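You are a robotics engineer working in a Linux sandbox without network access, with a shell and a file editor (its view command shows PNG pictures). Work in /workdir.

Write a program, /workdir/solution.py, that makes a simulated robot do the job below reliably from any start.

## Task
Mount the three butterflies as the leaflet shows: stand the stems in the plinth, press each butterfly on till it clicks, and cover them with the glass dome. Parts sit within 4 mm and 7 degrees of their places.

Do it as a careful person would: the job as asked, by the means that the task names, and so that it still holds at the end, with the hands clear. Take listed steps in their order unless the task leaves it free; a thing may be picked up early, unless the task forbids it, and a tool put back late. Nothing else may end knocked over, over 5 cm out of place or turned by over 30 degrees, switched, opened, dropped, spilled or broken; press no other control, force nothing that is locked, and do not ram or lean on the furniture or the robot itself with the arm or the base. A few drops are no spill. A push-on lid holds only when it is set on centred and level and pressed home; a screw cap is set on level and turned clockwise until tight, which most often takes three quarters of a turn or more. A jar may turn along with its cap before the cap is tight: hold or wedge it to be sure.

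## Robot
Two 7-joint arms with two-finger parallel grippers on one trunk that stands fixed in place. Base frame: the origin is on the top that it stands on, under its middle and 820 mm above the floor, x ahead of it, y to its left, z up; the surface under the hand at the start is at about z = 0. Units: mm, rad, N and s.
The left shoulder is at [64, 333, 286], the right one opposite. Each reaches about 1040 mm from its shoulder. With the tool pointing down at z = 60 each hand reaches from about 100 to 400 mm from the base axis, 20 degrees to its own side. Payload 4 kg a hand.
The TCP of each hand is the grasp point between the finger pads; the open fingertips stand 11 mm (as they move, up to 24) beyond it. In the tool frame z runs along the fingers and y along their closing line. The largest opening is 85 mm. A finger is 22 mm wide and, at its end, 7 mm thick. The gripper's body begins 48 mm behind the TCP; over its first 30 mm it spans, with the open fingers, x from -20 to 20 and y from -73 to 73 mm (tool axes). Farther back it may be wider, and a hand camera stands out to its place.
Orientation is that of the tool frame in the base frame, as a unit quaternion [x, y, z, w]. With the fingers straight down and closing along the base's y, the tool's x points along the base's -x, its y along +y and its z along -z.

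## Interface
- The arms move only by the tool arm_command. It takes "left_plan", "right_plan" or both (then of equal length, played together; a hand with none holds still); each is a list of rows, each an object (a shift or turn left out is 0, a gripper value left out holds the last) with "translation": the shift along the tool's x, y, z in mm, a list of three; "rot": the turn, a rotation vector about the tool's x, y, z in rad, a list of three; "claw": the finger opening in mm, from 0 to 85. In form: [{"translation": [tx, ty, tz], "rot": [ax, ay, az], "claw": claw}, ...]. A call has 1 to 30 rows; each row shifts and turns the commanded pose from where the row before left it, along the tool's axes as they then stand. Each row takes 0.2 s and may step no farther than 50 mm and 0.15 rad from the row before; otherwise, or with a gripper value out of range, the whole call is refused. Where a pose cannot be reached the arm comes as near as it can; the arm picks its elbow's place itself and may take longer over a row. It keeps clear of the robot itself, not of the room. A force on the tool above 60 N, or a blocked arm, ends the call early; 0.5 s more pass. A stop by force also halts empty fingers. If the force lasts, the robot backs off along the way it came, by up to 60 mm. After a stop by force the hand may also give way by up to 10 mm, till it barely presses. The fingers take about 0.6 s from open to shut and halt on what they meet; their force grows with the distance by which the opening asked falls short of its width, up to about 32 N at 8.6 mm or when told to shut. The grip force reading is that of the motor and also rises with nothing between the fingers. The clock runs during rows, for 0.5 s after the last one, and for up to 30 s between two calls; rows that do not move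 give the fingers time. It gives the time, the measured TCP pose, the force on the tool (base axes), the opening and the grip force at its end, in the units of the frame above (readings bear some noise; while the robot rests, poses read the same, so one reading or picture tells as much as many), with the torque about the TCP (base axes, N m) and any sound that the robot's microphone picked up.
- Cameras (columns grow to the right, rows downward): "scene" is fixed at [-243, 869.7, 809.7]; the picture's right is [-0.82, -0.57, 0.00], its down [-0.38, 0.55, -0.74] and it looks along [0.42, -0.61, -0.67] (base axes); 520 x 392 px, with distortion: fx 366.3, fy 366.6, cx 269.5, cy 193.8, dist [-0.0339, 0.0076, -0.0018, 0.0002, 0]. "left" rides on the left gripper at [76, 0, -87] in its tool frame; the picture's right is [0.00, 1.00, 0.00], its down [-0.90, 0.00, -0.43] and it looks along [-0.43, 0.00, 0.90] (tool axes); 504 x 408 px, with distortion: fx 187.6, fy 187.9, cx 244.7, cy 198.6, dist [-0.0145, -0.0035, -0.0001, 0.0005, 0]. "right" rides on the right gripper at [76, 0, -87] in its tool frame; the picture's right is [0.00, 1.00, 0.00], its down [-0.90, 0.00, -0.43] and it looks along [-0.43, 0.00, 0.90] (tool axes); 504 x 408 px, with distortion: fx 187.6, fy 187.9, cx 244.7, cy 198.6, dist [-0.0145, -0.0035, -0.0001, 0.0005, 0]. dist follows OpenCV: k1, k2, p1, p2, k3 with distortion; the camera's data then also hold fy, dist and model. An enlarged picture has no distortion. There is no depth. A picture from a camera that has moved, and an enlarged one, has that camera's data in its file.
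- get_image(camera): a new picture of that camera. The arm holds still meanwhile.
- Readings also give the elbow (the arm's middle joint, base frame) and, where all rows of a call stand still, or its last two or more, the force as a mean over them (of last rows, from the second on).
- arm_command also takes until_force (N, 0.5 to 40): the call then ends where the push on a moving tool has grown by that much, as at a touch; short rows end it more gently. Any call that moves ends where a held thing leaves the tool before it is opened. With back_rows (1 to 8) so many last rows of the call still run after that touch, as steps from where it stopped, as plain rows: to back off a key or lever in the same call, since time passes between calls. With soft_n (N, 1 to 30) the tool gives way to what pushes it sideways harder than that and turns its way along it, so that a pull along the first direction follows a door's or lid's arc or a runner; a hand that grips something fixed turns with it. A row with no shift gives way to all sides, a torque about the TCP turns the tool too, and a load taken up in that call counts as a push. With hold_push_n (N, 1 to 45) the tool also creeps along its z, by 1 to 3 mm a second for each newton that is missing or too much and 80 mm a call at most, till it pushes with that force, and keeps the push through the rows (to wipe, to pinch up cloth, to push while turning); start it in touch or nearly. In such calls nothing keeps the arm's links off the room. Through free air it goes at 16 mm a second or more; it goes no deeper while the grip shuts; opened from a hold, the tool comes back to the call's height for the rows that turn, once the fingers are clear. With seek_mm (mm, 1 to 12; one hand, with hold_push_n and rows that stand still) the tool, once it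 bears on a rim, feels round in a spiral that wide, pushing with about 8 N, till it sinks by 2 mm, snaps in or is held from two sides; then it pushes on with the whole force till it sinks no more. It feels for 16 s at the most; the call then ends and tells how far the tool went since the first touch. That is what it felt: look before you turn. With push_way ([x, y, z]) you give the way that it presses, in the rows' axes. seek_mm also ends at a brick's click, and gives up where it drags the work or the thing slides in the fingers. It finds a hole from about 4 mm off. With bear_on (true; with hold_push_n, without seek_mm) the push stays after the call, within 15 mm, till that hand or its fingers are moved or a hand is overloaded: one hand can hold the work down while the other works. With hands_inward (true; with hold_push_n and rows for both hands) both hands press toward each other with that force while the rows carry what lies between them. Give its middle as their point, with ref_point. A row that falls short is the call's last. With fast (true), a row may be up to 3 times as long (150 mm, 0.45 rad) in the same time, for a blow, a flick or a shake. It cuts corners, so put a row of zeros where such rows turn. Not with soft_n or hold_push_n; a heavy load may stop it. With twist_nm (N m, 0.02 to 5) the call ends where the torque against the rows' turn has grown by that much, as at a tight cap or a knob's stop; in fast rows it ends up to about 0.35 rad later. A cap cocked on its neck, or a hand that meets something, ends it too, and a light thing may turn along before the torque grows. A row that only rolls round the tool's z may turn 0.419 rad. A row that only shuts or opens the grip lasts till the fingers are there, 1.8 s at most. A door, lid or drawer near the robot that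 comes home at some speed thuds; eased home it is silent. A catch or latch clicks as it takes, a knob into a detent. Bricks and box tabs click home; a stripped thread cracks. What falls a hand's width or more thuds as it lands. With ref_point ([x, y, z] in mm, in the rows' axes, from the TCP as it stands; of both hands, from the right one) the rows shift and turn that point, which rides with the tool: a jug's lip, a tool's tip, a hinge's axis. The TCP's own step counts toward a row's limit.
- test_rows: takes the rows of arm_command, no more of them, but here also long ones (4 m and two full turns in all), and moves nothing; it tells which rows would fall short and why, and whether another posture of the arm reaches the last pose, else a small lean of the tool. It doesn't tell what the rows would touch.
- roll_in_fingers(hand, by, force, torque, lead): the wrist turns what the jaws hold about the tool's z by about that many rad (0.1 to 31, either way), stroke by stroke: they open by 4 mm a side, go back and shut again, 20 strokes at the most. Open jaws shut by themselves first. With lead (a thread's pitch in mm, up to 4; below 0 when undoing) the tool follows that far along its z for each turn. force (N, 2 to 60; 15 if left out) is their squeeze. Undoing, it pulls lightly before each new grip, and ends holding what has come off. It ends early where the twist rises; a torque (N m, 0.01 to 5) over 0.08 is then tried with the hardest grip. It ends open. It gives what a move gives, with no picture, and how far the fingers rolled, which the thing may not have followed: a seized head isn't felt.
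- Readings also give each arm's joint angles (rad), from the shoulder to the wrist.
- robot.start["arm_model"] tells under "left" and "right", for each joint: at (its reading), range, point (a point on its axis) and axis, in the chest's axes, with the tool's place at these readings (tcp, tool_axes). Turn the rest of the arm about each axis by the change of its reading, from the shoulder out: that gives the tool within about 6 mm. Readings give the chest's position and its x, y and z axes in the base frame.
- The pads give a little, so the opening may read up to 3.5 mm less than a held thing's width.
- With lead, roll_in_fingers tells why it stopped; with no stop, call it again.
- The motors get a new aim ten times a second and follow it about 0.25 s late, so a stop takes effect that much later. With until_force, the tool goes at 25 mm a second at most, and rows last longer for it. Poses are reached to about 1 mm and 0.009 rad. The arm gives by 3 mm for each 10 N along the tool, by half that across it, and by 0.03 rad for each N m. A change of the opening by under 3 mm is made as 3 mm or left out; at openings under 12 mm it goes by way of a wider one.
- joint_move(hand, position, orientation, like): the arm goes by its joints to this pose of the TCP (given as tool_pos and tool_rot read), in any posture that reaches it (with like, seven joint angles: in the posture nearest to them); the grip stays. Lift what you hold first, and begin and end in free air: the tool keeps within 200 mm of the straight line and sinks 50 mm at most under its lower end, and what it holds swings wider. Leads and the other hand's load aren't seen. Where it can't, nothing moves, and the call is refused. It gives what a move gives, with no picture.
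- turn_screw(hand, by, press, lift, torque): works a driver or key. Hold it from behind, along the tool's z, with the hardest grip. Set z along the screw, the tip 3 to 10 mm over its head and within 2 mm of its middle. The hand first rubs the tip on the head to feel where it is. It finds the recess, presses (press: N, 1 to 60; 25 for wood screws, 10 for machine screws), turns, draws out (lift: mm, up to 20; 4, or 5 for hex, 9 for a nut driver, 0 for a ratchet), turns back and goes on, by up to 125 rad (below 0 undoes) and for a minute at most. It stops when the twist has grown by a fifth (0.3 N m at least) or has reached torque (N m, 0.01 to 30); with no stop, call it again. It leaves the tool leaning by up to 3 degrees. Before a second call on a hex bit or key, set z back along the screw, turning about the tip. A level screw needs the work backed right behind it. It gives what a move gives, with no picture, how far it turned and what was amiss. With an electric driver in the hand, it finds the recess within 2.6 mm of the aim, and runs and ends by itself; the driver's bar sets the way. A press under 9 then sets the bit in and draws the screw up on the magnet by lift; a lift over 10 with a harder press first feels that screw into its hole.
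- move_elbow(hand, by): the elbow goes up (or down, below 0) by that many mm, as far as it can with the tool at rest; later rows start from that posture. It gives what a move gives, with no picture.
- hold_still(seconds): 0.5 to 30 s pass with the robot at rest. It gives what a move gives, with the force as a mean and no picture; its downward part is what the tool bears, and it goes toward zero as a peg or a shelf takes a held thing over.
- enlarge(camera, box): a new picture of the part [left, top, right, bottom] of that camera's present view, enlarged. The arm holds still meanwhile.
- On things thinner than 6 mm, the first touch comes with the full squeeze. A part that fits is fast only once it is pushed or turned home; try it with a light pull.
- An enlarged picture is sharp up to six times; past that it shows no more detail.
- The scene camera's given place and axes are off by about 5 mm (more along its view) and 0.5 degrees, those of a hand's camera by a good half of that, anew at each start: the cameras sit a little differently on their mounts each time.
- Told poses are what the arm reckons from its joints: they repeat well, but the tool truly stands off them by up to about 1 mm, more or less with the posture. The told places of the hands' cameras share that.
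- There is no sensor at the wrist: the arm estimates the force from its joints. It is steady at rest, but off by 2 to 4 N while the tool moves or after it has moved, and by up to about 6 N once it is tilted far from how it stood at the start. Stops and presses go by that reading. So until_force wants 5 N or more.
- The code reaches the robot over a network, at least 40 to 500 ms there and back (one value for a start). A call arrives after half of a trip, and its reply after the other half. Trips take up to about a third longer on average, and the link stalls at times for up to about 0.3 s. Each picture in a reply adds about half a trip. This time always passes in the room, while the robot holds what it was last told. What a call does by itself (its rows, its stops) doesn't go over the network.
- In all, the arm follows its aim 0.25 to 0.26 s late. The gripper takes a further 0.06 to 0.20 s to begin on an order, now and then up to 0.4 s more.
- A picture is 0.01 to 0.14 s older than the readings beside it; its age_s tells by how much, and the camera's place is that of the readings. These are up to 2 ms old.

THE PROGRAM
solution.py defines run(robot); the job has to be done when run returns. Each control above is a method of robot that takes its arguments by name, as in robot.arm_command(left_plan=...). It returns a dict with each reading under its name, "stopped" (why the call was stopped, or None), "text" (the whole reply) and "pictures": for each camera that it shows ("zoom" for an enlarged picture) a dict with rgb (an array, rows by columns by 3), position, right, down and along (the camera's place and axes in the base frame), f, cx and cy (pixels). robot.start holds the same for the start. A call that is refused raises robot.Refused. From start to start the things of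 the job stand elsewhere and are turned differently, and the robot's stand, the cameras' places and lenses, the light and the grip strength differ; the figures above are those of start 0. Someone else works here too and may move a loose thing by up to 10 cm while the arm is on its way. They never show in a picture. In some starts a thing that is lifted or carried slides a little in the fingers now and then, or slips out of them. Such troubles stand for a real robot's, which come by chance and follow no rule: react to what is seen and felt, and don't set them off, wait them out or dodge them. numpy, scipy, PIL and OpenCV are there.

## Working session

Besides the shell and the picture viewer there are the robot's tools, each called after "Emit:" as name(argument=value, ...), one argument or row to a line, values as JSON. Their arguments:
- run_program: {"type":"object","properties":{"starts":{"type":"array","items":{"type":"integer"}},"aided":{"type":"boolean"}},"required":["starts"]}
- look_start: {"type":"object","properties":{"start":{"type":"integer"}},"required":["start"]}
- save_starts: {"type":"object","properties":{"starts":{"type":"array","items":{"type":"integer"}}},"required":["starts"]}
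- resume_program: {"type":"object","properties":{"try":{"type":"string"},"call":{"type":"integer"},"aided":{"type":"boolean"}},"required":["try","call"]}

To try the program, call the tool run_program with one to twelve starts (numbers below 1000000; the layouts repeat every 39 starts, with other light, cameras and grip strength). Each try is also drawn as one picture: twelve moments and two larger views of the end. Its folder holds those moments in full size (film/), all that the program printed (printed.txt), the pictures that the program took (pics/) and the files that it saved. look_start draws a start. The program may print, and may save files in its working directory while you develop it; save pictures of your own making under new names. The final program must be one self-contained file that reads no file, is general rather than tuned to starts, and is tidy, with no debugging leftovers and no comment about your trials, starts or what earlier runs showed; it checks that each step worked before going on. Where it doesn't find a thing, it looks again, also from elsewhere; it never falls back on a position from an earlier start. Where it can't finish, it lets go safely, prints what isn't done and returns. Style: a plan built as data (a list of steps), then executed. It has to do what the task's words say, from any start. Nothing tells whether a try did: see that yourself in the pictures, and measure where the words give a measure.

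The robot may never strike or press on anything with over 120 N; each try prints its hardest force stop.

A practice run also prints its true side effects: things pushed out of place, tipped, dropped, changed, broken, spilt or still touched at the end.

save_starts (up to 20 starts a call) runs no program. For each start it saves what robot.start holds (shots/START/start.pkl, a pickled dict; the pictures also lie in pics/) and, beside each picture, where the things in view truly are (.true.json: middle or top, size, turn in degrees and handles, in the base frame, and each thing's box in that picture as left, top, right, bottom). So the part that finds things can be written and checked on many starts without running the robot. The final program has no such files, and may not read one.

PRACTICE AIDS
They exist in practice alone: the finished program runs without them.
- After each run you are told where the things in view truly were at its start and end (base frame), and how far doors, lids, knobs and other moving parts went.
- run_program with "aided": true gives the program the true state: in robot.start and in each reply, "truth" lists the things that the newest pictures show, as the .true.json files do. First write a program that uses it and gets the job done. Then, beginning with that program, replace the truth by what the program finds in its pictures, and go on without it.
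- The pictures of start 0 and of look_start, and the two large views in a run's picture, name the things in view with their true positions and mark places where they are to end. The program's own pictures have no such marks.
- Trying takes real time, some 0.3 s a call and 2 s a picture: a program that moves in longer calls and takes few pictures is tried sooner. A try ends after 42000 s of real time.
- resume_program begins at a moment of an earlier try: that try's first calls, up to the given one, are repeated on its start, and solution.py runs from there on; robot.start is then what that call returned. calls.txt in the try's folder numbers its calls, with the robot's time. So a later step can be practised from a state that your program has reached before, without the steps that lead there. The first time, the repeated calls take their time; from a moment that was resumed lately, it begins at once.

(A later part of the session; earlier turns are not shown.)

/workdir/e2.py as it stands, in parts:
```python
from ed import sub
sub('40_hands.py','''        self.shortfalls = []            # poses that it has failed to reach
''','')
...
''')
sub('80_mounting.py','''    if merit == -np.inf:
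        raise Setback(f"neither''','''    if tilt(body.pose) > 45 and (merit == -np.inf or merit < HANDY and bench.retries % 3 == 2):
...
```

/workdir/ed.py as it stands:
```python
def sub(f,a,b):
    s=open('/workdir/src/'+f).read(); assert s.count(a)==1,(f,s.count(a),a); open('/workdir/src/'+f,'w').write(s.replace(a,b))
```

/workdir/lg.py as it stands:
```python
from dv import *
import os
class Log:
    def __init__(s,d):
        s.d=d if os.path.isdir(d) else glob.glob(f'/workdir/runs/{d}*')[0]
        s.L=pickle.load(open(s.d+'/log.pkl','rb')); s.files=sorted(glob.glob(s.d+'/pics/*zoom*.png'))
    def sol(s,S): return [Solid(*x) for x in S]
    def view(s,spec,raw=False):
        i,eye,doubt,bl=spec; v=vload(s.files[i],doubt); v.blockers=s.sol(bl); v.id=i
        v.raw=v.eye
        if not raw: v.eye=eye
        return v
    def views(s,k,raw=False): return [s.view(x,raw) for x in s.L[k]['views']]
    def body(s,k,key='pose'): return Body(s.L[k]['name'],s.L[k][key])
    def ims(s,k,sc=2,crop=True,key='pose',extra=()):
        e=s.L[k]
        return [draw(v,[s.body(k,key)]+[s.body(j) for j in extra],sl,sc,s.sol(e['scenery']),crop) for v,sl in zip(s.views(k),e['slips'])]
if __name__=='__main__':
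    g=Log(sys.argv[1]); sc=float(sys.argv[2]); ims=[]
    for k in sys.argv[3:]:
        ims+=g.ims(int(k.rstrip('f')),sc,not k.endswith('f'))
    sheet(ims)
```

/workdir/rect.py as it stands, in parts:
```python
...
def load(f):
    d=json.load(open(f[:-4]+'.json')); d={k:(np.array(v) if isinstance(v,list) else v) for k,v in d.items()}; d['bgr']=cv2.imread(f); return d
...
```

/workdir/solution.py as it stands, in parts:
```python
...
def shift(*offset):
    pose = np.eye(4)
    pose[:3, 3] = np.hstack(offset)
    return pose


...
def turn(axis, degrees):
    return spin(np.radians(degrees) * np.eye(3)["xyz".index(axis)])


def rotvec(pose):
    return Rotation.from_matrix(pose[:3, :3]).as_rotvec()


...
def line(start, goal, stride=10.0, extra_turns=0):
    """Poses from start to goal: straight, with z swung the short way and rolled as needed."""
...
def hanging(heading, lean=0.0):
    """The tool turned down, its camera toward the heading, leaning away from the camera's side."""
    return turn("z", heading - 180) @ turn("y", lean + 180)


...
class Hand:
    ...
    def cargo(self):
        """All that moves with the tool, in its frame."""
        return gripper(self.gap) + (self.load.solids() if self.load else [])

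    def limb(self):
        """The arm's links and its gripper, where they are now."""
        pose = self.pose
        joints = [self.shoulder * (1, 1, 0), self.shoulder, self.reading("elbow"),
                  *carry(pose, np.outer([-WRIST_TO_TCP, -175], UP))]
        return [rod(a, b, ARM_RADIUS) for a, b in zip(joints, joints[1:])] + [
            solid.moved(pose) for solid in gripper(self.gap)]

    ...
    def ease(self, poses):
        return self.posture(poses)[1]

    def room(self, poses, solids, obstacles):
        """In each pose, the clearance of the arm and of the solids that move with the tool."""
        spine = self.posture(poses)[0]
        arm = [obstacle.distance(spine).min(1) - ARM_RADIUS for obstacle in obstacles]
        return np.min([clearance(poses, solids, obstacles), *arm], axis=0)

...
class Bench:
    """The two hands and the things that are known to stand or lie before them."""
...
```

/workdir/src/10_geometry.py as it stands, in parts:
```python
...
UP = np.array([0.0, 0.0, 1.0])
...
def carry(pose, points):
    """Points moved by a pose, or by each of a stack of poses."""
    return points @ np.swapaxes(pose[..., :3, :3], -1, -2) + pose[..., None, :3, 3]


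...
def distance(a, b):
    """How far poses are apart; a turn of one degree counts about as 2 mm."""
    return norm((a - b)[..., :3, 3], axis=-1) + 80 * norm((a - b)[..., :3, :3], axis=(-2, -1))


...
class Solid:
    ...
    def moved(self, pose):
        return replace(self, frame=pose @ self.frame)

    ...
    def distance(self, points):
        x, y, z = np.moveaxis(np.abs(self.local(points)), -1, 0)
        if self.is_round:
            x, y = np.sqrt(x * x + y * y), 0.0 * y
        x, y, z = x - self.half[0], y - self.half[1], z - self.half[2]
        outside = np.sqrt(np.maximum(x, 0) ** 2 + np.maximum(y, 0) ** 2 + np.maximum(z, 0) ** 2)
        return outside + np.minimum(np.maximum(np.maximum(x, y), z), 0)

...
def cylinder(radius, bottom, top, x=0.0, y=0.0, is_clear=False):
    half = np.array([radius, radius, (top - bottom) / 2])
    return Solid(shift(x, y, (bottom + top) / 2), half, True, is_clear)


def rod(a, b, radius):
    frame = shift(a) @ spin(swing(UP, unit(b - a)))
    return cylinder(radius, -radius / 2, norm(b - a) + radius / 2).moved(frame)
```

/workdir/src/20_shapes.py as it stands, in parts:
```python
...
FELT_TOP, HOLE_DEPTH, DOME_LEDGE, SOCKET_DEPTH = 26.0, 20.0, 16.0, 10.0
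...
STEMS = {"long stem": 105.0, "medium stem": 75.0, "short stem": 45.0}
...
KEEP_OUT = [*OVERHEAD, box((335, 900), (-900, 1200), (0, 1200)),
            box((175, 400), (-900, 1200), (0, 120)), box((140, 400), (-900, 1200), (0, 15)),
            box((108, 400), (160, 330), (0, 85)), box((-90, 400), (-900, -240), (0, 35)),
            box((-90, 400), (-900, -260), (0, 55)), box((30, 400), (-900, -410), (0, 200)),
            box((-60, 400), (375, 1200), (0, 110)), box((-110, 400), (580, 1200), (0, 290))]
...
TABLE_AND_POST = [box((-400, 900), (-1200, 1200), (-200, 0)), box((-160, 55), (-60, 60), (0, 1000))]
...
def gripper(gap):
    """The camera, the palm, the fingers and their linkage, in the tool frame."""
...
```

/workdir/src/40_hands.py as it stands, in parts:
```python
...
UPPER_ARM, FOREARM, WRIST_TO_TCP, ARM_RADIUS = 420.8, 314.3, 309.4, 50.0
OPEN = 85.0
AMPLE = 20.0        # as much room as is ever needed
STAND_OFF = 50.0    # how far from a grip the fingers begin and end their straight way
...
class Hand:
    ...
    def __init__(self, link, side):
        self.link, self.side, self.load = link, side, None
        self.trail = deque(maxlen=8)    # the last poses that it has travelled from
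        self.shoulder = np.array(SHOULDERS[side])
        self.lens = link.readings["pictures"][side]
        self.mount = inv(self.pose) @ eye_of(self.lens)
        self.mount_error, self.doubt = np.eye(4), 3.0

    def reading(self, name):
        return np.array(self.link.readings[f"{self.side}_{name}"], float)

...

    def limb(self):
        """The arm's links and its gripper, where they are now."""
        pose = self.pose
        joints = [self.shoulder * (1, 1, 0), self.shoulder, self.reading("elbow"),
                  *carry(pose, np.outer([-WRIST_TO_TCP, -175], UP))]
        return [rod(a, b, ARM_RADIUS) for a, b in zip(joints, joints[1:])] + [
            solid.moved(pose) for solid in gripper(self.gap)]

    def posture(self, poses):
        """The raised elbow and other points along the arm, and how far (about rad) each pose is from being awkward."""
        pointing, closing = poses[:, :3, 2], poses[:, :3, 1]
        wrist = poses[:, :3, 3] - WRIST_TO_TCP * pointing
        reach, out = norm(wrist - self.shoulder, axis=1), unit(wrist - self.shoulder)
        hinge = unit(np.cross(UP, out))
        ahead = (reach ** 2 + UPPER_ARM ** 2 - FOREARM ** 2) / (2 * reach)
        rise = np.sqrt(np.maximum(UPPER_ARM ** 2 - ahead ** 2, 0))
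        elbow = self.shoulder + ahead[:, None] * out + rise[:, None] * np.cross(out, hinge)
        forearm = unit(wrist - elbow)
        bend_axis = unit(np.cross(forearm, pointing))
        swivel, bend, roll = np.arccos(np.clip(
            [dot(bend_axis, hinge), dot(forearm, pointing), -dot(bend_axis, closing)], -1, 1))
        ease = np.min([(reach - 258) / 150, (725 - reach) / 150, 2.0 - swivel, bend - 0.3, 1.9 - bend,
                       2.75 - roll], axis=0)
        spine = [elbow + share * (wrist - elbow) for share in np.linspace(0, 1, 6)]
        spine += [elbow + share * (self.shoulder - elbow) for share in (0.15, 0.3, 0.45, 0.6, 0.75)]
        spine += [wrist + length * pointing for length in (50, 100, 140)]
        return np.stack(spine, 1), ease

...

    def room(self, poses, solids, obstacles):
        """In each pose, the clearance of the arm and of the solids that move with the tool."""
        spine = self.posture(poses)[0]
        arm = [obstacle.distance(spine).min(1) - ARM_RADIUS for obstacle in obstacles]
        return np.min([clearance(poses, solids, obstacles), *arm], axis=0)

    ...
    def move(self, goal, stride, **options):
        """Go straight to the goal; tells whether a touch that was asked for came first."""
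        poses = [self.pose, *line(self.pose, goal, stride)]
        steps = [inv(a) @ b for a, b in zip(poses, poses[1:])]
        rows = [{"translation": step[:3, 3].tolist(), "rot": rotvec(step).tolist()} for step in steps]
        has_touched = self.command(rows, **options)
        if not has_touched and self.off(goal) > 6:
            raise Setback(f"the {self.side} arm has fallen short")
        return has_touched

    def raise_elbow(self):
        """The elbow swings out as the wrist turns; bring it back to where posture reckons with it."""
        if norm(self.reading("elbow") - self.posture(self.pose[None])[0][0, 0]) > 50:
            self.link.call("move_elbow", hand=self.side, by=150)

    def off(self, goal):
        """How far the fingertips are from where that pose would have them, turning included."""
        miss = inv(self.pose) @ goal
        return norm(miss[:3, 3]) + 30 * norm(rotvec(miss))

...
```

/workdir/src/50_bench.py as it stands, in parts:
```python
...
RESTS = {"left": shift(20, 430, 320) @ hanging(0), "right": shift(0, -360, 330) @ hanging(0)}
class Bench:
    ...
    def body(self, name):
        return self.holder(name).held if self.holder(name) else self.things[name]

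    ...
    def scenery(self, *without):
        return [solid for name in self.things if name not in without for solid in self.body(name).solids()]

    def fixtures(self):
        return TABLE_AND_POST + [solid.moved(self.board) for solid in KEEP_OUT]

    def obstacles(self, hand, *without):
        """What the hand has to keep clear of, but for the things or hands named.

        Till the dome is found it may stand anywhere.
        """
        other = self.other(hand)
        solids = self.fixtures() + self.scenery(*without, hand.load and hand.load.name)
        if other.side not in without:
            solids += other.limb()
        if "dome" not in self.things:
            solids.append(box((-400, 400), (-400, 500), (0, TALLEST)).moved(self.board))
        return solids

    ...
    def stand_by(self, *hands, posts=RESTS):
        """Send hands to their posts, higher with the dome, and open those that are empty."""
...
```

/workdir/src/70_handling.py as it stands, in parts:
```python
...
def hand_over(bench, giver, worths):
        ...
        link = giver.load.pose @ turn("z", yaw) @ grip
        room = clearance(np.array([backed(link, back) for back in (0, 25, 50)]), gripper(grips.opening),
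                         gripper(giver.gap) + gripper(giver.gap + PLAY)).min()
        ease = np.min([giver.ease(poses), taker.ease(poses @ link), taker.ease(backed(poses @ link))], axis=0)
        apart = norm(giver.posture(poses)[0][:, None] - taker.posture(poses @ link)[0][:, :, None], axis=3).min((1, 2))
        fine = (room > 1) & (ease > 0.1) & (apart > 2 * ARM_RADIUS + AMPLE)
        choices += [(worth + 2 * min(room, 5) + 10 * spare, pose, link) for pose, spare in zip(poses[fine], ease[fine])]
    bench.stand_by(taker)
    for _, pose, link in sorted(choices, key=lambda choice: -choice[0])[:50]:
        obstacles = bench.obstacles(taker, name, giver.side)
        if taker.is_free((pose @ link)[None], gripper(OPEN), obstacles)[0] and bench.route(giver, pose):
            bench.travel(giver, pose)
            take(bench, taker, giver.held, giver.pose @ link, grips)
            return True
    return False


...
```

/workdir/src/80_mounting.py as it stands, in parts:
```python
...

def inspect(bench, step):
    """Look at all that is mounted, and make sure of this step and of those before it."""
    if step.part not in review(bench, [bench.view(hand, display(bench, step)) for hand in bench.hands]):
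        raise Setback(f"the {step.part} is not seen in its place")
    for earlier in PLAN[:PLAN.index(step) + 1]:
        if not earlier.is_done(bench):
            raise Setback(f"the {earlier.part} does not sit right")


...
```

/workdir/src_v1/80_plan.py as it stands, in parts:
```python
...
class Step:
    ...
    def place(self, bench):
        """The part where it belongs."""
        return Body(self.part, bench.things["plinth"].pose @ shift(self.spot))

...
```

View /workdir/m.png

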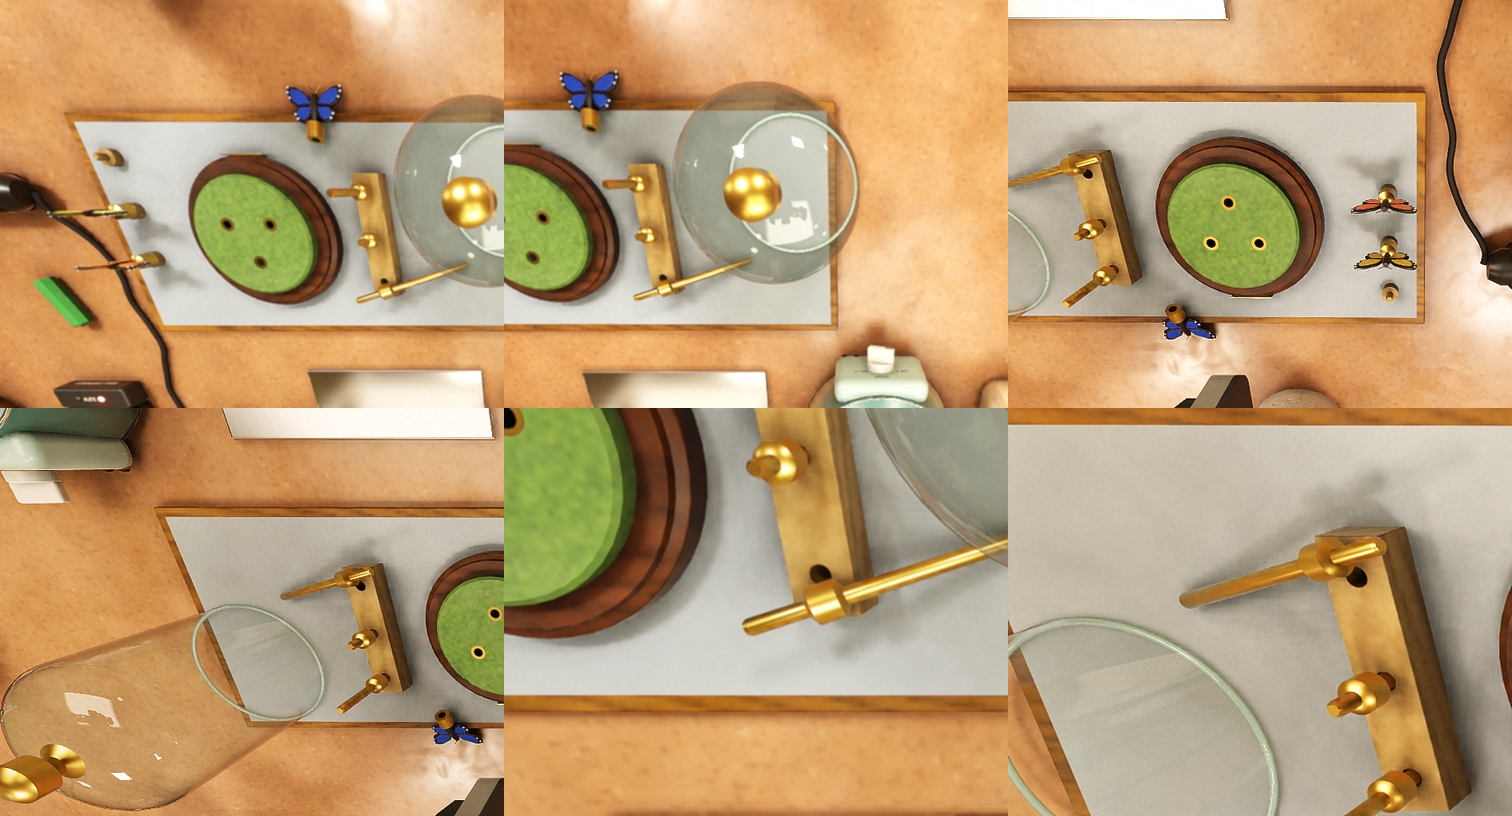

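```bash
cd /workdir && grep -h "out of reach" runs/02[2-6]*/printed.txt | sed 's/F\[[^]]*\]//; s/out of reach, approached as far as the arm can//' | cut -c1-230 | head -40; head -c 1500 runs/026_start74/calls.txt; grep -n '^ *20[789]\b' runs/026_start74/calls.txt | cut -c1-400
```

```text
left hand : row 4 (row 4: the arm would meet the other arm; short by 6.0 mm and 0.0 rad)
left hand : row 1 (row 1: the arm would meet the other arm; short by 10.0 mm and 0.0 rad)
left hand : row 1 (row 1: the arm would meet the other arm; short by 10.0 mm and 0.0 rad)
  #208 l rows 9  [167.3, -326.3, 122.6]  gap 19.5 el 12   left hand : row 9 (row 9: the arm would meet the other arm; short by 5.0 mm and 0.0 rad)
  #209 l rows 2  [167.3, -326.7, 120.5]  gap 19.5 el 11   left hand : row 1 (row 1: the arm would meet the robot's body; short by 18.0 mm and 0.0 rad)
  #247 l rows 8  [168.2, -325.2, 85.8]  gap 18.7 el 61   left hand : row 8 (row 8: the arm would meet the robot's body; short by 9.0 mm and 0.07 rad)
  #284 l rows 8  [178.4, -325.5, 96.4]  gap 0.0 el 54   left hand : row 7 (row 7: the arm would meet the robot's body; short by 3.0 mm and 0.017 rad)
  #321 l rows 8  [178.6, -323.0, 99.0]  gap 19.1 el 65   left hand : row 8 (row 8: the arm would meet the robot's body; short by 5.0 mm and 0.017 rad)
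  #323 l rows 6  [176.3, -328.1, 93.0]  gap 19.1 el 22   left hand : row 5 (row 5: the arm would meet the other arm; short by 3.0 mm and 0.087 rad)
  #324 l rows 15  [176.3, -327.9, 94.2]  gap 19.1 el 22   left hand : row 1 (row 1: the arm would meet the other arm; short by 9.0 mm and 0.0 rad)
  #357 l rows 6  [177.1, -327.8, 93.4]  gap 19.5 el 26   left hand : row 5 (row 5: the arm would meet the other arm; short by 2.0 mm and 0.087 rad)
  #358 l rows 15  [177.1, -327.5, 94.8]  gap 19.5 el 26   left hand : row 1 (row 1: the arm would meet the other arm; short by 9.0 mm and 0.0 rad)
  #397 l rows 2  [167.8, -342.0, 77.1]  gap 19.5 el 44   left hand : row 1 (row 1: the arm would meet the robot's body; short by 4.0 mm and 0.0 rad)
  #441 l rows 2  [168.1, -340.5, 80.4]  gap 19.1 el 22   left hand : row 1 (row 1: the arm would meet the robot's body; short by 7.0 mm and 0.017 rad)
  #442 l rows 2  [168.2, -341.0, 102.3]  gap 19.1 el 22   left hand : row 2 (row 2: the arm would meet the robot's body; short by 17.0 mm and 0.0 rad)
  #444 l rows 1  [168.2, -340.8, 101.9]  gap 19.1 el 22   left hand : row 1 (row 1: the arm would meet the robot's body; short by 15.0 mm and 0.017 rad)
  #249 r rows 9  [325.6, -78.4, 114.2]  gap 15.9 el 170   right hand : row 9 (row 9: the arm would meet the other arm; short by 23.0 mm and 0.07 rad)
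  #289 r rows 9  [323.4, -76.3, 115.4]  gap 15.6 el 174   right hand : row 9 (row 9: the arm would meet the other arm; short by 20.0 mm and 0.07 rad)
  #332 r rows 4  [323.5, -76.6, 114.9]  gap 15.9 el 179   right hand : row 1 (row 1: the arm would meet the other arm; short by 5.0 mm and 0.087 rad)
  #375 r rows 4  [323.2, -76.9, 115.1]  gap 15.9 el 193   right hand : row 1 (row 1: the arm would meet the other arm; short by 5.0 mm and 0.087 rad)
  #416 r rows 9  [324.5, -77.3, 115.9]  gap 15.9 el 172   right hand : row 9 (row 9: the arm would meet the other arm; short by 21.0 mm and 0.07 rad)
1 2.2 s arm_command
2 4.3 s arm_command
3 6.4 s arm_command
4 8.4 s arm_command
5 10.4 s arm_command
6 10.6 s enlarge
7 10.9 s enlarge
8 14.1 s enlarge
9 14.3 s enlarge
10 15.0 s enlarge
11 15.2 s enlarge
12 24.1 s enlarge
13 24.3 s enlarge
14 27.0 s arm_command
15 28.8 s arm_command
16 29.0 s enlarge
17 31.5 s arm_command
18 33.7 s arm_command
19 35.0 s move_elbow
20 37.5 s arm_command
21 38.8 s move_elbow
22 38.9 s enlarge
23 40.2 s arm_command
24 40.4 s enlarge
25 42.7 s arm_command
26 45.2 s arm_command
27 47.4 s arm_command
28 47.5 s enlarge
29 50.4 s arm_command
30 52.8 s arm_command
31 55.0 s arm_command
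32 58.0 s arm_command
33 60.2 s arm_command
34 60.4 s enlarge
35 62.8 s arm_command
36 65.2 s arm_command
37 67.6 s arm_command
38 67.7 s enlarge
39 69.1 s arm_command
40 69.2 s enlarge
41 71.6 s arm_command
42 74.0 s arm_command
43 76.5 s arm_command
44 76.6 s enlarge
45 79.5 s arm_command
46 81.5 s arm_command
47 83.5 s arm_command
48 85.6 s arm_command
49 87.6 s arm_command
50 89.7 s arm_command
51 89.8 s enlarge
52 90.0 s enlarge
53 90.4 s enlarge
54 90.6 s enlarge
55 91.0 s enlarge
56 91.2 s enlarge
57 91.4 s enlarge
58 91.7 s enlarge
59 93.2 s enlarge
60 93.4 s enlarge
61 116.6 s enlarge
62 116.8 s enlarge
63 117.2 s enlarge
64 117.4 s enlarge
65 119.2 s enlarge
66 119.4 s enlarge
67 119.8 s enlarge
68 120.0 s enlarge
69 123.1 s enlarge
70 123.3 s enlarge
71 126.2 s arm_command
72 128.2 s arm_command
73 130.3 s arm_command
74 132.3 s arm_command
75 133.7 s arm_co207:207 339.7 s arm_command
208:208 342.2 s arm_command
209:209 343.0 s arm_command
```

View /workdir/runs/026_start74/film.png

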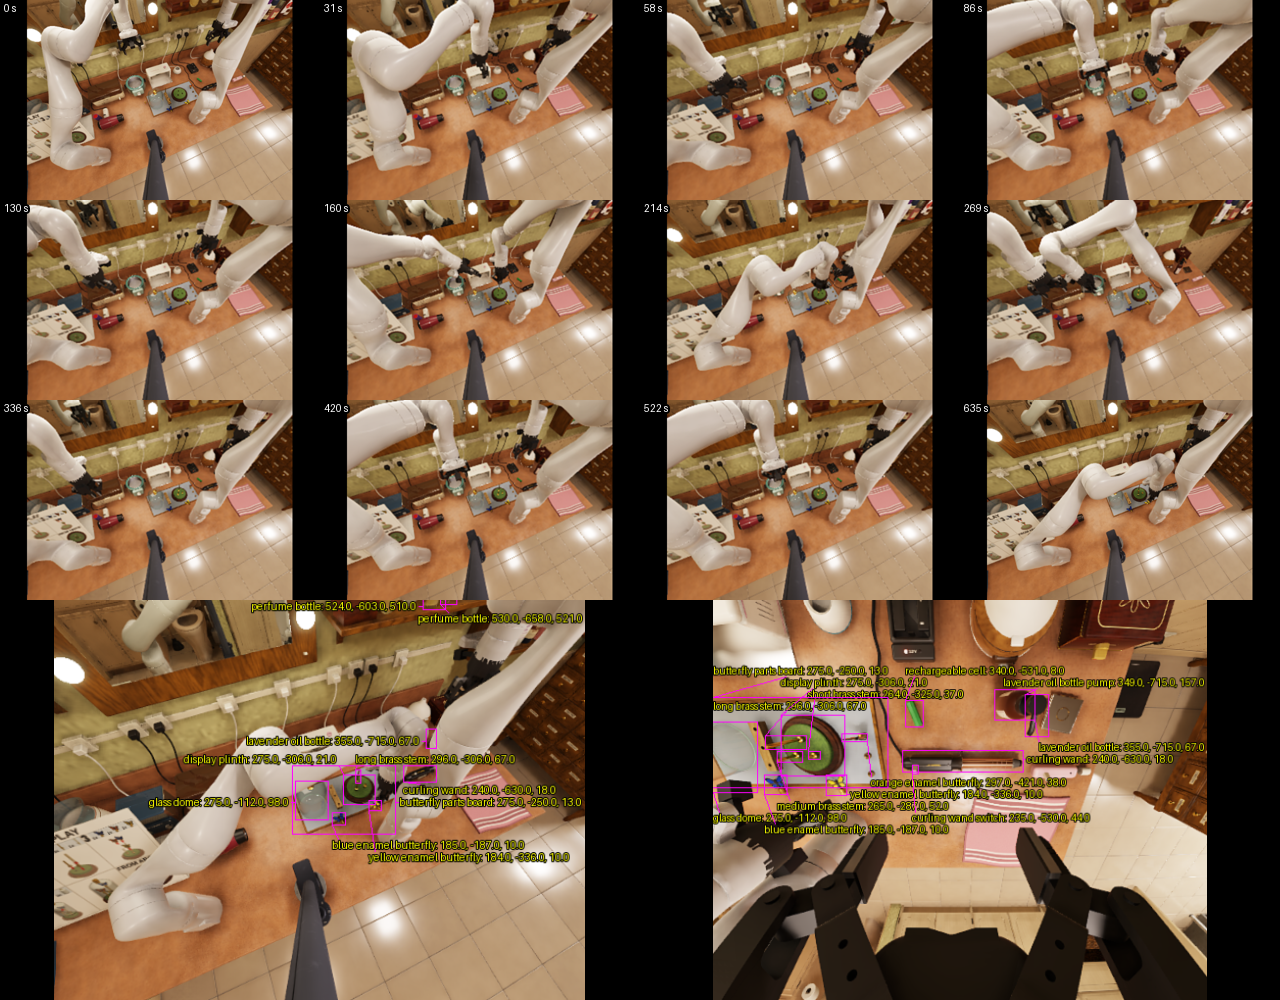

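```bash
cd /workdir && rm -rf src_v4 && cp -r src src_v4 && cat ed.py && cat mock.py t12.py && grep -n "\.side" src/*.py | grep -v '^src/40' | cut -c1-190
```

```text
def sub(f,a,b):
    s=open('/workdir/src/'+f).read(); assert s.count(a)==1,(f,s.count(a),a); open('/workdir/src/'+f,'w').write(s.replace(a,b))
"""kinematic mock: planning only"""
import sys,json,pickle,glob,time,traceback
G={}
exec(compile(''.join(open(f).read() for f in sorted(glob.glob('/workdir/src/[1-8]*.py'))),'/workdir/solution.py','exec'),G)
globals().update({k:v for k,v in G.items() if not k.startswith('__')})
np.set_printoptions(precision=1,suppress=True,linewidth=200)
def truth(s,rng):
    T={}
    for c in ['scene','left','right']:
        for t in json.load(open(f'/workdir/shots/{s}/pics/000_{c}.true.json'))['things']: T[t['name']]=t
    out={}
    for n in SHAPES:
        t=[t for k,t in T.items() if all(w in k for w in n.split()) and 'foot_top_z' in t and n not in('board','plinth')]
        if not t: continue
        t=t[0]; c=np.array(t['centre'],float); L=SHAPES[n].length
        if t['tilt']>45: out[n]=Body(n,shift(c)@turn('z',t['yaw']+90+180)@turn('y',t['tilt'])@shift(0,0,-L/2))
        else: out[n]=Body(n,shift(c[0],c[1],t['foot_top_z'][0])@turn('z',t['yaw']+90))
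        if t['tilt']>45:
            z=out[n].at(6)[2]; 
    p=out['long stem'].at(0)
    by=round((p[1]-47)/50)*50; bx=[x for x in (275,325) if min(abs(p[0]-x-h[0]) for h in RACK_HOLES)<2][0]
    out['board']=Body('board',shift(bx,by,0)); out['plinth']=Body('plinth',shift(bx,by-56,8))
    return out
class Robot:
    class Refused(Exception): pass
    def __init__(s,k):
        s.start=pickle.load(open(f'/workdir/shots/{k}/start.pkl','rb')); s.r=dict(s.start); s.rows=0; s.calls=0; s.worst=(99,); s.ease=9
    def arm_command(s,until_force=None,**k):
        s.calls+=1
        for h in s.bench.hands:
            P=h.pose; Ps=[P]
            for row in k.get(h.side+'_plan',[]):
                s.rows+=1
                t=np.array(row.get('translation',[0,0,0.])); r=np.array(row.get('rot',[0,0,0.]))
                assert norm(t)<=50 and norm(r)<=.15
                P=P@shift(t)@spin(r); Ps.append(P)
                if 'claw' in row: s.r[h.side+'_finger_gap']=row['claw'] or (h.gap-PLAY if min(abs(h.gap-w) for w in (16,14.8,34))<.01 else h.gap-6.5)
            s.r[h.side+'_tool_pos']=P[:3,3]; s.r[h.side+'_tool_rot']=Rotation.from_matrix(P[:3,:3]).as_quat()
            if len(Ps)>1: s.r[h.side+'_elbow']=h.posture(P[None])[0][0,0]; s.ease=min(s.ease,h.ease(np.array(Ps)).min())
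        return dict(s.r,stopped=None)
def trial(k,T=None,verbose=False):
    rng=np.random.default_rng(k); T=T or truth(k%1000,rng); R=Robot(k%1000%40); notes=[]
    def survey(bench):
        R.bench=bench
        for n,b in T.items(): bench.things.setdefault(n,b)
        bench.stand_by(*bench.hands,posts=LOOKOUTS[(bench.doubts-1)%3]); bench.doubts=0
    G['survey']=survey
    class V:
        def __init__(s,h): s.eye=h.pose@h.mount
    Bench.view=lambda s,h,p=None:V(h)
    G['fit']=lambda body,spread,views,*a:Fit(body,np.ones(len(views)),np.ones(len(views)),np.zeros((len(views),6)))
    def slide(bench,hand,step): hand.move(tool_for(hand,step.seat(bench)),5.); return True
    G['slide_home']=slide
    G['press']=lambda hand,c:True
    def wrap(n,f):
        def g(*a,**kw):
            if n=='take': notes.append(f"{a[1].side[0]}:{a[2].name.split()[0]}({tilt(a[3]@turn('x',180)):.0f}{'w' if a[4].width>40 else ''})")
            elif n=='put_down':
                notes.append(n); name=a[1].load.name; f(*a,**kw); a[0].things[name]=a[0].things[name].moved(shift(0,0,6)); return
            else: notes.append(n)
            return f(*a,**kw)
        G[n]=g
    for n in ('take','hand_over','put_down'): wrap(n,globals()[n])
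    G['print']=lambda *a:notes.append('['+' '.join(map(str,a))+']')
    G['PATIENCE']=2
    t=time.process_time()
    try: G['run'](R)
    except Exception: traceback.print_exc()
    print(k,T['board'].at(0)[:2],' '.join(notes).replace('[The butterflies are mounted and covered.]','OK'),f'calls {R.calls} rows {R.rows} ease {R.ease:.2f} cpu {time.process_time()-t:.0f}',flush=True)
if __name__=='__main__':
    for k in sys.argv[1:]: trial(int(k))
from mock import *
_r=Bench.route
def route(s,hand,goal):
    L=_r(s,hand,goal)
    if L is None and sys._getframe(1).f_code.co_name=='travel':
        print('NO ROUTE',hand.side,sys._getframe(2).f_code.co_name,sys._getframe(3).f_code.co_name); o=s.other(hand)
        print(hand.pose[:3].T.ravel(),'\n',goal[:3].T.ravel(),'\n other',o.pose[:3].T.ravel())
        ob=s.obstacles(hand); ends=np.array([hand.pose,goal]); print(hand.room(ends,hand.cargo(),ob),hand.ease(ends))
    return L
Bench.route=route
for k in sys.argv[1:]: trial(int(k))
src/50_bench.py:59:        if other.side not in without:
src/50_bench.py:121:            raise Setback(f"the {hand.side} hand has no free way")
src/50_bench.py:134:        goals = {hand: self.board @ shift(0, 0, 80 * (self.holder("dome") is hand)) @ posts[hand.side] for hand in hands}
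src/50_bench.py:168:        raise Setback(f"the {hand.side} hand finds no place to watch from")
src/60_survey.py:212:        raise Setback(f"the {hand.side} camera could not be calibrated")
src/70_handling.py:74:    obstacles = bench.obstacles(hand, place.name, bench.other(hand).side, *without)
src/70_handling.py:132:    obstacles = bench.obstacles(hand, body.name, bench.other(hand).side)
src/70_handling.py:173:    poses = poses[giver.is_free(poses, giver.cargo(), bench.obstacles(giver, taker.side))]
src/70_handling.py:186:        obstacles = bench.obstacles(taker, name, giver.side)
```

```bash
cd /workdir && cat > dev_x.py <<'E'

def run(robot):
    import re
    np.set_printoptions(precision=1,suppress=True,linewidth=200)
    bench=Bench(robot); L,R=bench.hands
    first=True
    for z,heading,tip in product((30,110),(0,90,270,180),(('y',0),('y',-15),('y',20),('x',-25))):
        A=shift(260,-330,z)@turn(*tip)@hanging(heading)
        k=next((k for k in (0,1,-1) if L.ease(line(L.pose,A,10,k)).min()>-.05),None)
        if k is None: print(z,heading,tip,'uneasy'); continue
        P=[L.pose,*line(L.pose,A,300,k)]; n=len(P)-1
        P+=[shift(-8*i,0,0)@A for i in range(1,22)]
        rows=[{"translation":(inv(a)@b)[:3,3].tolist(),"rot":rotvec(inv(a)@b).tolist()} for a,b in zip(P,P[1:])]
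        r=robot.test_rows(left_plan=rows)
        if first: print({k:str(v)[:700] for k,v in r.items() if k not in('pictures','truth') and not k.startswith(('left_','right_'))}); first=False
        m=re.search(r'row (\d+): ([^;]*); short by ([\d.]+)',r['text'])
        if not m: print(z,heading,tip,r['text'][:100]); continue
        p=shift(float(m[3]),0,0)@P[int(m[1])]
        print(z,heading,tip,'x',round(p[0,3]),m[2][-12:],'ease %.2f'%L.ease(p[None])[0],'room',[round(float(L.room(p[None],L.cargo(),[s])[0])) for s in R.limb()[:2]])
    print('\n'*3500,end='')
E
cat src/[1-8]*.py dev_x.py > solution.py
```

```text
(no output)
```

Emit:
resume_program(
  try="026_start74",
  call=204,
)

```text
start 74: the program crashed; ended at 336 s after 0 calls; force stops 0; side effects: none; picture: runs/027_start74/film.png
truly, at the start (base frame, mm): long brass stem middle [315.0, -203.0, 65.0], turned -90.0 degrees; medium brass stem middle [239.0, -203.0, 50.0], turned -90.0 degrees; short brass stem middle [303.0, -33.0, 23.0], turned -100.0 degrees; glass dome middle [275.0, -112.0, 98.0], turned -90.0 degrees; blue enamel butterfly middle [185.0, -187.0, 10.0], turned 102.0 degrees; orange enamel butterfly middle [297.0, -421.0, 38.0], turned -90.0 degrees; yellow enamel butterfly middle [184.0, -336.0, 10.0], turned 108.0 degrees; nail lamp plug middle [618.0, -150.0, 260.0], turned -90.0 degrees; wax warmer plug middle [618.0, 50.0, 260.0], turned -90.0 degrees; lavender oil bottle pump middle [349.0, -715.0, 157.0], slid to -0.0 (shut 0.0, open 14.0); oil diffuser plug middle [618.0, -640.0, 260.0], turned -90.0 degrees; oil diffuser lid middle [490.0, -700.0, 108.0], turned to -0.0 degrees (shut 0.0, open 100.0); battery charger plug middle [618.0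, -505.0, 260.0], turned -90.0 degrees; perfume bottle middle [524.0, -603.0, 510.0], turned -91.0 degrees; nail lamp cord middle [603.0, -142.0, 81.0]; perfume bottle middle [530.0, -658.0, 521.0], turned -89.0 degrees
truly, at the end (base frame, mm): long brass stem middle [296.0, -306.0, 67.0], turned -75.0 degrees; medium brass stem middle [265.0, -287.0, 52.0], turned -30.0 degrees; short brass stem middle [264.0, -325.0, 37.0], turned 124.0 degrees; glass dome middle [275.0, -112.0, 98.0], turned -90.0 degrees; blue enamel butterfly middle [185.0, -187.0, 10.0], turned 102.0 degrees; orange enamel butterfly middle [297.0, -421.0, 38.0], turned -90.0 degrees; yellow enamel butterfly middle [184.0, -336.0, 10.0], turned 108.0 degrees; lavender oil bottle pump middle [349.0, -715.0, 157.0], slid to -0.0 (shut 0.0, open 14.0); hair dryer switch middle [313.0, 263.0, 48.0], turned to -0.0 degrees (shut 0.0, open 50.0); roller heater lid middle [484.0, 215.0, 102.0], turned to -0.0 degrees (shut 0.0, open 95.0); hair dryer middle [295.0, 230.0, 36.0], turned -90.0 degrees; curling wand switch middle [235.0, -530.0, 44.0], turned to -0.0 degrees (shut 0.0, open 50.0); lavender oil bottle middle [355.0, -715.0, 67.0], turned -90.0 degrees; perfume bottle middle [524.0, -603.0, 510.0], turned -91.0 degrees; curling wand middle [240.0, -630.0, 18.0], turned -90.0 degrees; roller heater switch middle [415.0, 140.0, 28.0], turned to -0.0 degrees (shut 0.0, open 50.0)
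truly, parts that move: lavender oil bottle pump slides from 0 (shut) to 14 (open) mm: -0 at the start, -0 to -0 on the way, -0 at the end; oil diffuser lid turns from 0 (shut) to 100 (open) degrees: -0 at the start, -0 to -0 on the way, -0 at the end; wax heat dial turns from 0 (shut) to 140 (open) degrees: 0 at the start, 0 to 0 on the way, 0 at the end; curling wand switch turns from 0 (shut) to 50 (open) degrees: -0 at the start, -0 to -0 on the way, -0 at the end; ring box lid turns from 0 (shut) to 115 (open) degrees: -0 at the start, -0 to -0 on the way, -0 at the end; nail lamp button slides from 0 (shut) to 3 (open) mm: -0 at the start, -0 to -0 on the way, -0 at the end; roller heater switch turns from 0 (shut) to 50 (open) degrees: -0 at the start, -0 to -0 on the way, -0 at the end; roller heater lid turns from 0 (shut) to 95 (open) degrees: -0 at the start, -0 to -0 on the way, -0 at the end
Traceback (most recent call last):
  File "solution.py", line 1717, in run
    bench=Bench(robot); L,R=bench.hands
  File "solution.py", line 823, in __init__
    self.hands = [Hand(self.link, side) for side in SHOULDERS]
                  ~~~~^^^^^^^^^^^^^^^^^
  File "solution.py", line 682, in __init__
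    self.lens = link.readings["pictures"][side]
                ~~~~~~~~~~~~~~~~~~~~~~~~~^^^^^^
KeyError: 'left'
```

```bash
cd /workdir && sed -i 's/^    bench=Bench(robot); L,R=bench.hands/    d=dict(position=[0,0,0],right=[1,0,0],down=[0,1,0],along=[0,0,1]); robot.start["pictures"]={"left":d,"right":d}\n&/' dev_x.py && cat src/[1-8]*.py dev_x.py > solution.py
```

```text
(no output)
```

Emit:
resume_program(
  try="026_start74",
  call=204,
)

```text
start 74: the program ran to its end; ended at 340 s after 24 calls; force stops 0; side effects: none; picture: runs/028_start74/film.png
truly, at the start (base frame, mm): long brass stem middle [315.0, -203.0, 65.0], turned -90.0 degrees; medium brass stem middle [239.0, -203.0, 50.0], turned -90.0 degrees; short brass stem middle [303.0, -33.0, 23.0], turned -100.0 degrees; glass dome middle [275.0, -112.0, 98.0], turned -90.0 degrees; blue enamel butterfly middle [185.0, -187.0, 10.0], turned 102.0 degrees; orange enamel butterfly middle [297.0, -421.0, 38.0], turned -90.0 degrees; yellow enamel butterfly middle [184.0, -336.0, 10.0], turned 108.0 degrees; nail lamp plug middle [618.0, -150.0, 260.0], turned -90.0 degrees; wax warmer plug middle [618.0, 50.0, 260.0], turned -90.0 degrees; lavender oil bottle pump middle [349.0, -715.0, 157.0], slid to -0.0 (shut 0.0, open 14.0); oil diffuser plug middle [618.0, -640.0, 260.0], turned -90.0 degrees; oil diffuser lid middle [490.0, -700.0, 108.0], turned to -0.0 degrees (shut 0.0, open 100.0); battery charger plug middle [618.0, -505.0, 260.0], turned -90.0 degrees; perfume bottle middle [524.0, -603.0, 510.0], turned -91.0 degrees; nail lamp cord middle [603.0, -142.0, 81.0]; perfume bottle middle [530.0, -658.0, 521.0], turned -89.0 degrees
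truly, at the end (base frame, mm): long brass stem middle [296.0, -306.0, 67.0], turned -75.0 degrees; medium brass stem middle [265.0, -287.0, 52.0], turned -30.0 degrees; short brass stem middle [264.0, -325.0, 37.0], turned 124.0 degrees; glass dome middle [275.0, -112.0, 98.0], turned -90.0 degrees; blue enamel butterfly middle [185.0, -187.0, 10.0], turned 102.0 degrees; orange enamel butterfly middle [297.0, -421.0, 38.0], turned -90.0 degrees; yellow enamel butterfly middle [184.0, -336.0, 10.0], turned 108.0 degrees; lavender oil bottle pump middle [349.0, -715.0, 157.0], slid to -0.0 (shut 0.0, open 14.0); hair dryer switch middle [313.0, 263.0, 48.0], turned to -0.0 degrees (shut 0.0, open 50.0); roller heater lid middle [484.0, 215.0, 102.0], turned to -0.0 degrees (shut 0.0, open 95.0); hair dryer middle [295.0, 230.0, 36.0], turned -90.0 degrees; curling wand switch middle [235.0, -530.0, 44.0], turned to -0.0 degrees (shut 0.0, open 50.0); lavender oil bottle middle [355.0, -715.0, 67.0], turned -90.0 degrees; perfume bottle middle [524.0, -603.0, 510.0], turned -91.0 degrees; curling wand middle [240.0, -630.0, 18.0], turned -90.0 degrees; roller heater switch middle [415.0, 140.0, 28.0], turned to -0.0 degrees (shut 0.0, open 50.0)
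truly, parts that move: lavender oil bottle pump slides from 0 (shut) to 14 (open) mm: -0 at the start, -0 to -0 on the way, -0 at the end; oil diffuser lid turns from 0 (shut) to 100 (open) degrees: -0 at the start, -0 to -0 on the way, -0 at the end; hair dryer switch turns from 0 (shut) to 50 (open) degrees: -0 at the start, -0 to -0 on the way, -0 at the end; roller heater lid turns from 0 (shut) to 95 (open) degrees: -0 at the start, -0 to -0 on the way, -0 at the end; curling wand switch turns from 0 (shut) to 50 (open) degrees: -0 at the start, -0 to -0 on the way, -0 at the end; roller heater switch turns from 0 (shut) to 50 (open) degrees: -0 at the start, -0 to -0 on the way, -0 at the end
```

```bash
cd /workdir && grep -v '^$' runs/028*/printed.txt | cut -c1-1500
```

```text
{'stopped': 'None', 'text': 'left hand would fall short: row 14, 15, 16, 17, 18, 19, 20, 21, 22, 23 (row 14: the arm would meet the other arm; short by 10.0 mm and 0.0 rad; no clear posture reaches the last pose from here)', 'left hand would fall short': 'row 14, 15, 16, 17, 18, 19, 20, 21, 22, 23 (row 14: the arm would meet the other arm; short by 10.0 mm and 0.0 rad; no clear posture reaches the last pose from here)'}
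30 0 ('y', 0) x 174 he other arm ease 0.35 room [6, 8]
30 0 ('y', -15) x 247 he other arm ease 0.37 room [10, 2]
30 0 ('y', 20) x 142 robot's body ease 0.25 room [6, 20]
30 0 ('x', -25) x 168 robot's body ease 0.01 room [2, 20]
30 90 ('y', 0) uneasy
30 90 ('y', -15) uneasy
30 90 ('y', 20) x 158 robot's body ease 0.01 room [9, 20]
30 90 ('x', -25) x 181 robot's body ease 0.02 room [7, 20]
30 270 ('y', 0) x 185 robot's body ease 0.34 room [7, 19]
30 270 ('y', -15) x 247 he other arm ease 0.37 room [10, 2]
30 270 ('y', 20) x 158 robot's body ease 0.22 room [9, 20]
30 270 ('x', -25) x 181 robot's body ease 0.02 room [7, 20]
30 180 ('y', 0) x 217 robot's body ease 0.30 room [1, 20]
30 180 ('y', -15) x 247 he other arm ease 0.37 room [0, 2]
30 180 ('y', 20) x 175 robot's body ease 0.19 room [-6, 20]
30 180 ('x', -25) x 204 robot's body ease 0.04 room [-9, 20]
110 0 ('y', 0) x 174 he other arm ease 0.28 room [6, 1]
110 0 ('y', -15) x 240 he other arm ease 0.31 room [20, -12]
110 0 ('y', 20) uneasy
110 0 ('x', -25) x 168 robot's body ease 0.18 room [2, 20]
110 90 ('y', 0) uneasy
110 90 ('y', -15) uneasy
110 90 ('y', 20) uneasy
110 90 ('x', -25) x 181 robot's body ease -0.01 room [7, 20]
110 270 ('y', 0) x 185 robot's body ease 0.27 room [7, 12]
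110 270 ('y', -15) x 239 he other arm ease 0.31 room [20, -13]
110 270 ('y', 20) uneasy
110 270 ('x', -25) x 181 robot's body ease 0.19 room [7, 20]
110 180 ('y', 0) x 213 robot's body ease 0.23 room [-3, 11]
110 180 ('y', -15) x 241 he other arm ease 0.31 room [-6, -11]
110 180 ('y', 20) uneasy
110 180 ('x', -25) x 204 robot's body ease 0.20 room [-9, 18]
```

```bash
cd /workdir && cat > e1.py <<'E'
from ed import sub
sub('40_hands.py','''    def limb(self):
        """The arm's links and its gripper, where they are now."""
        pose = self.pose
        joints = [self.shoulder * (1, 1, 0), self.shoulder, self.reading("elbow"),
                  *carry(pose, np.outer([-WRIST_TO_TCP, -175], UP))]
        return [rod(a, b, ARM_RADIUS) for a, b in zip(joints, joints[1:])] + [
            solid.moved(pose) for solid in gripper(self.gap)]
''','''    def limb_at(self, pose, elbow, radius):
        joints = [self.shoulder * (1, 1, 0), self.shoulder, elbow, *carry(pose, np.outer([-WRIST_TO_TCP, -175], UP))]
        links = [rod(a, b, radius) for a, b in zip(joints, joints[1:])]
        return links + [solid.moved(pose) for solid in gripper(self.gap)]

    def limb(self):
        """The arm's links and its gripper, where they are now."""
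        return self.limb_at(self.pose, self.reading("elbow"), ARM_RADIUS)
''')
sub('40_hands.py','''OPEN = 85.0
''','''ARM_BERTH = 62.0    # the robot lets no part of itself come nearer than this to an arm's axis
OPEN = 85.0
''')
sub('40_hands.py','''        self.trail = deque(maxlen=8)    # the last poses that it has travelled from
''','''        self.trail = deque(maxlen=8)     # the last poses that it has travelled from
        self.misses = deque(maxlen=4)    # the last poses that it could not reach
''')
sub('40_hands.py','''                       2.75 - roll], axis=0)
''','''                       2.75 - roll, *[(distance(poses, miss) - 60) / 300 for miss in self.misses]], axis=0)
''')
sub('40_hands.py','''        if not has_touched and self.off(goal) > 6:
''','''        if not has_touched and self.off(goal) > 6:
            self.misses.append(goal)
''')
sub('40_hands.py','''    def room(self, poses''','''    def raised_elbow(self, pose):
        return self.posture(pose[None])[0][0, 0]

    def room(self, poses''')
sub('40_hands.py','self.posture(self.pose[None])[0][0, 0]) > 50','self.raised_elbow(self.pose)) > 50')
sub('50_bench.py','''        return TABLE_AND_POST + [solid.moved(self.board) for solid in KEEP_OUT]
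''','''        columns = [cylinder(ARM_BERTH, 0, 230, *hand.shoulder[:2]) for hand in self.hands]
        return TABLE_AND_POST + columns + [solid.moved(self.board) for solid in KEEP_OUT]
''')
sub('50_bench.py','''        """What the hand has to keep clear of, but for the things or hands named.

        Till the dome is found it may stand anywhere.
        """
        other = self.other(hand)
        solids = self.fixtures() + self.scenery(*without, hand.load and hand.load.name)
        if other.side not in without:
            solids += other.limb()
''','''        """What the hand has to keep clear of, but for the things named; alone, it has the other arm at its rest.

        Till the dome is found it may stand anywhere.
        """
        other = self.other(hand)
        rest = self.board @ RESTS[other.side]
        solids = self.fixtures() + self.scenery(*without, hand.load and hand.load.name)
        solids += other.limb_at(rest, other.raised_elbow(rest), ARM_BERTH) if alone else other.limb()
''')
sub('50_bench.py','def obstacles(self, hand, *without):','def obstacles(self, hand, *without, alone=False):')
sub('70_handling.py','bench.obstacles(hand, place.name, bench.other(hand).side, *without)','bench.obstacles(hand, place.name, *without, alone=True)')
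sub('70_handling.py','bench.obstacles(hand, body.name, bench.other(hand).side)','bench.obstacles(hand, body.name, alone=True)')
sub('70_handling.py','bench.obstacles(giver, taker.side)','bench.obstacles(giver, alone=True)')
sub('70_handling.py','''    for _, pose, link in sorted(choices, key=lambda choice: -choice[0])[:50]:
        obstacles = bench.obstacles(taker, name, giver.side)
''','''    obstacles = bench.fixtures() + bench.scenery(name)
    for _, pose, link in sorted(choices, key=lambda choice: -choice[0])[:50]:
''')
sub('80_mounting.py','''    inspect(bench, step)
    bench.stand_by(bench.other(hand))
''','''    inspect(bench, step)
    bench.stand_by(bench.other(hand))
    for hand in bench.hands:
        hand.misses.clear()
''')
E
python3 e1.py && export OMP_NUM_THREADS=1 OPENBLAS_NUM_THREADS=1 && (python3 t12.py 35 34 > o1.txt & python3 t12.py 36 37 > o2.txt; wait; cat o1.txt o2.txt)
```

```text
35 [ 275. -250.] r:long(10) l:medium(0) r:short(20) l:yellow(30) hand_over put_down l:yellow(5) hand_over r:yellow(30) l:orange(20) l:blue(9) hand_over r:blue(48) r:dome(0) OK calls 233 rows 1381 ease -0.03 cpu 58
34 [ 275. -250.] r:long(10) l:medium(0) l:short(0) r:yellow(30) l:orange(20) l:blue(0) hand_over r:blue(55) r:dome(0) OK calls 189 rows 1114 ease 0.04 cpu 27
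36 [ 275. -300.] r:long(10) l:medium(10) r:short(30) r:yellow(20) r:orange(20) r:blue(20) r:dome(10) OK calls 183 rows 1122 ease 0.04 cpu 28
37 [ 275. -250.] r:long(10) l:medium(0) r:short(20) r:yellow(30) l:orange(20) l:blue(8) hand_over r:blue(52) r:dome(0) OK calls 190 rows 1080 ease 0.03 cpu 34
```

```bash
cd /workdir && cat > t35.py <<'E'
"""cases of lying stems in the logs"""
from lg import *
def cases(prefix):
    for d in sorted(glob.glob(f'/workdir/runs/{prefix}*')):
        g=Log(d); seen=set(); board=None
        for k,e in enumerate(g.L):
            if e['name']=='board' and e['quality']>.6: board=e['pose']
            if e['name']=='plinth' and e['quality']>.6: plinth=e['pose']
            ids=tuple(v[0] for v in e['views'])
            if e['tag'][0]=='find' and len(ids)>=4 and e['name'] in STEMS and e['truth'] and e['truth']['tilt']>20 and (ids,e['name']) not in seen:
                seen.add((ids,e['name']))
                def strip(front, back, right, left, frame=None, floor=5):
                    return carry(board if frame is None else frame, np.array(list(product((front, back), (right, left), (floor, floor + 45))), float))
                areas=[strip(-135, 140, y, y + 270) for y in (-235, 15)] if len(ids)==4 else [strip(-200, 150, y, y + 270) for y in (-340, -90, 160)]+[strip(-65,65,-65,65,plinth,FELT_TOP)]
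                yield g,k,e,list(zip(g.views(k),areas*2))
if __name__=='__main__':
    for g,k,e,tiles in cases('026'): print(g.d[-7:],k,e['name'],e['truth']['centre'],e['truth']['tilt'],[v.id for v,_ in tiles])
E
python3 t35.py
```

```text
start73 126 long stem [316.0, -176.0, 26.0] 107 [49, 50, 51, 52]
start73 203 long stem [316.0, -176.0, 26.0] 107 [83, 84, 85, 86, 87, 88, 89, 90]
start73 323 long stem [316.0, -176.0, 26.0] 107 [129, 130, 131, 132, 133, 134, 135, 136]
start73 439 long stem [316.0, -176.0, 26.0] 107 [171, 172, 173, 174, 175, 176, 177, 178]
start73 566 long stem [316.0, -176.0, 26.0] 107 [211, 212, 213, 214, 215, 216, 217, 218]
start73 685 long stem [316.0, -176.0, 26.0] 107 [259, 260, 261, 262, 263, 264, 265, 266]
start75 123 long stem [371.0, -280.0, 11.0] 99 [50, 51, 52, 53]
```

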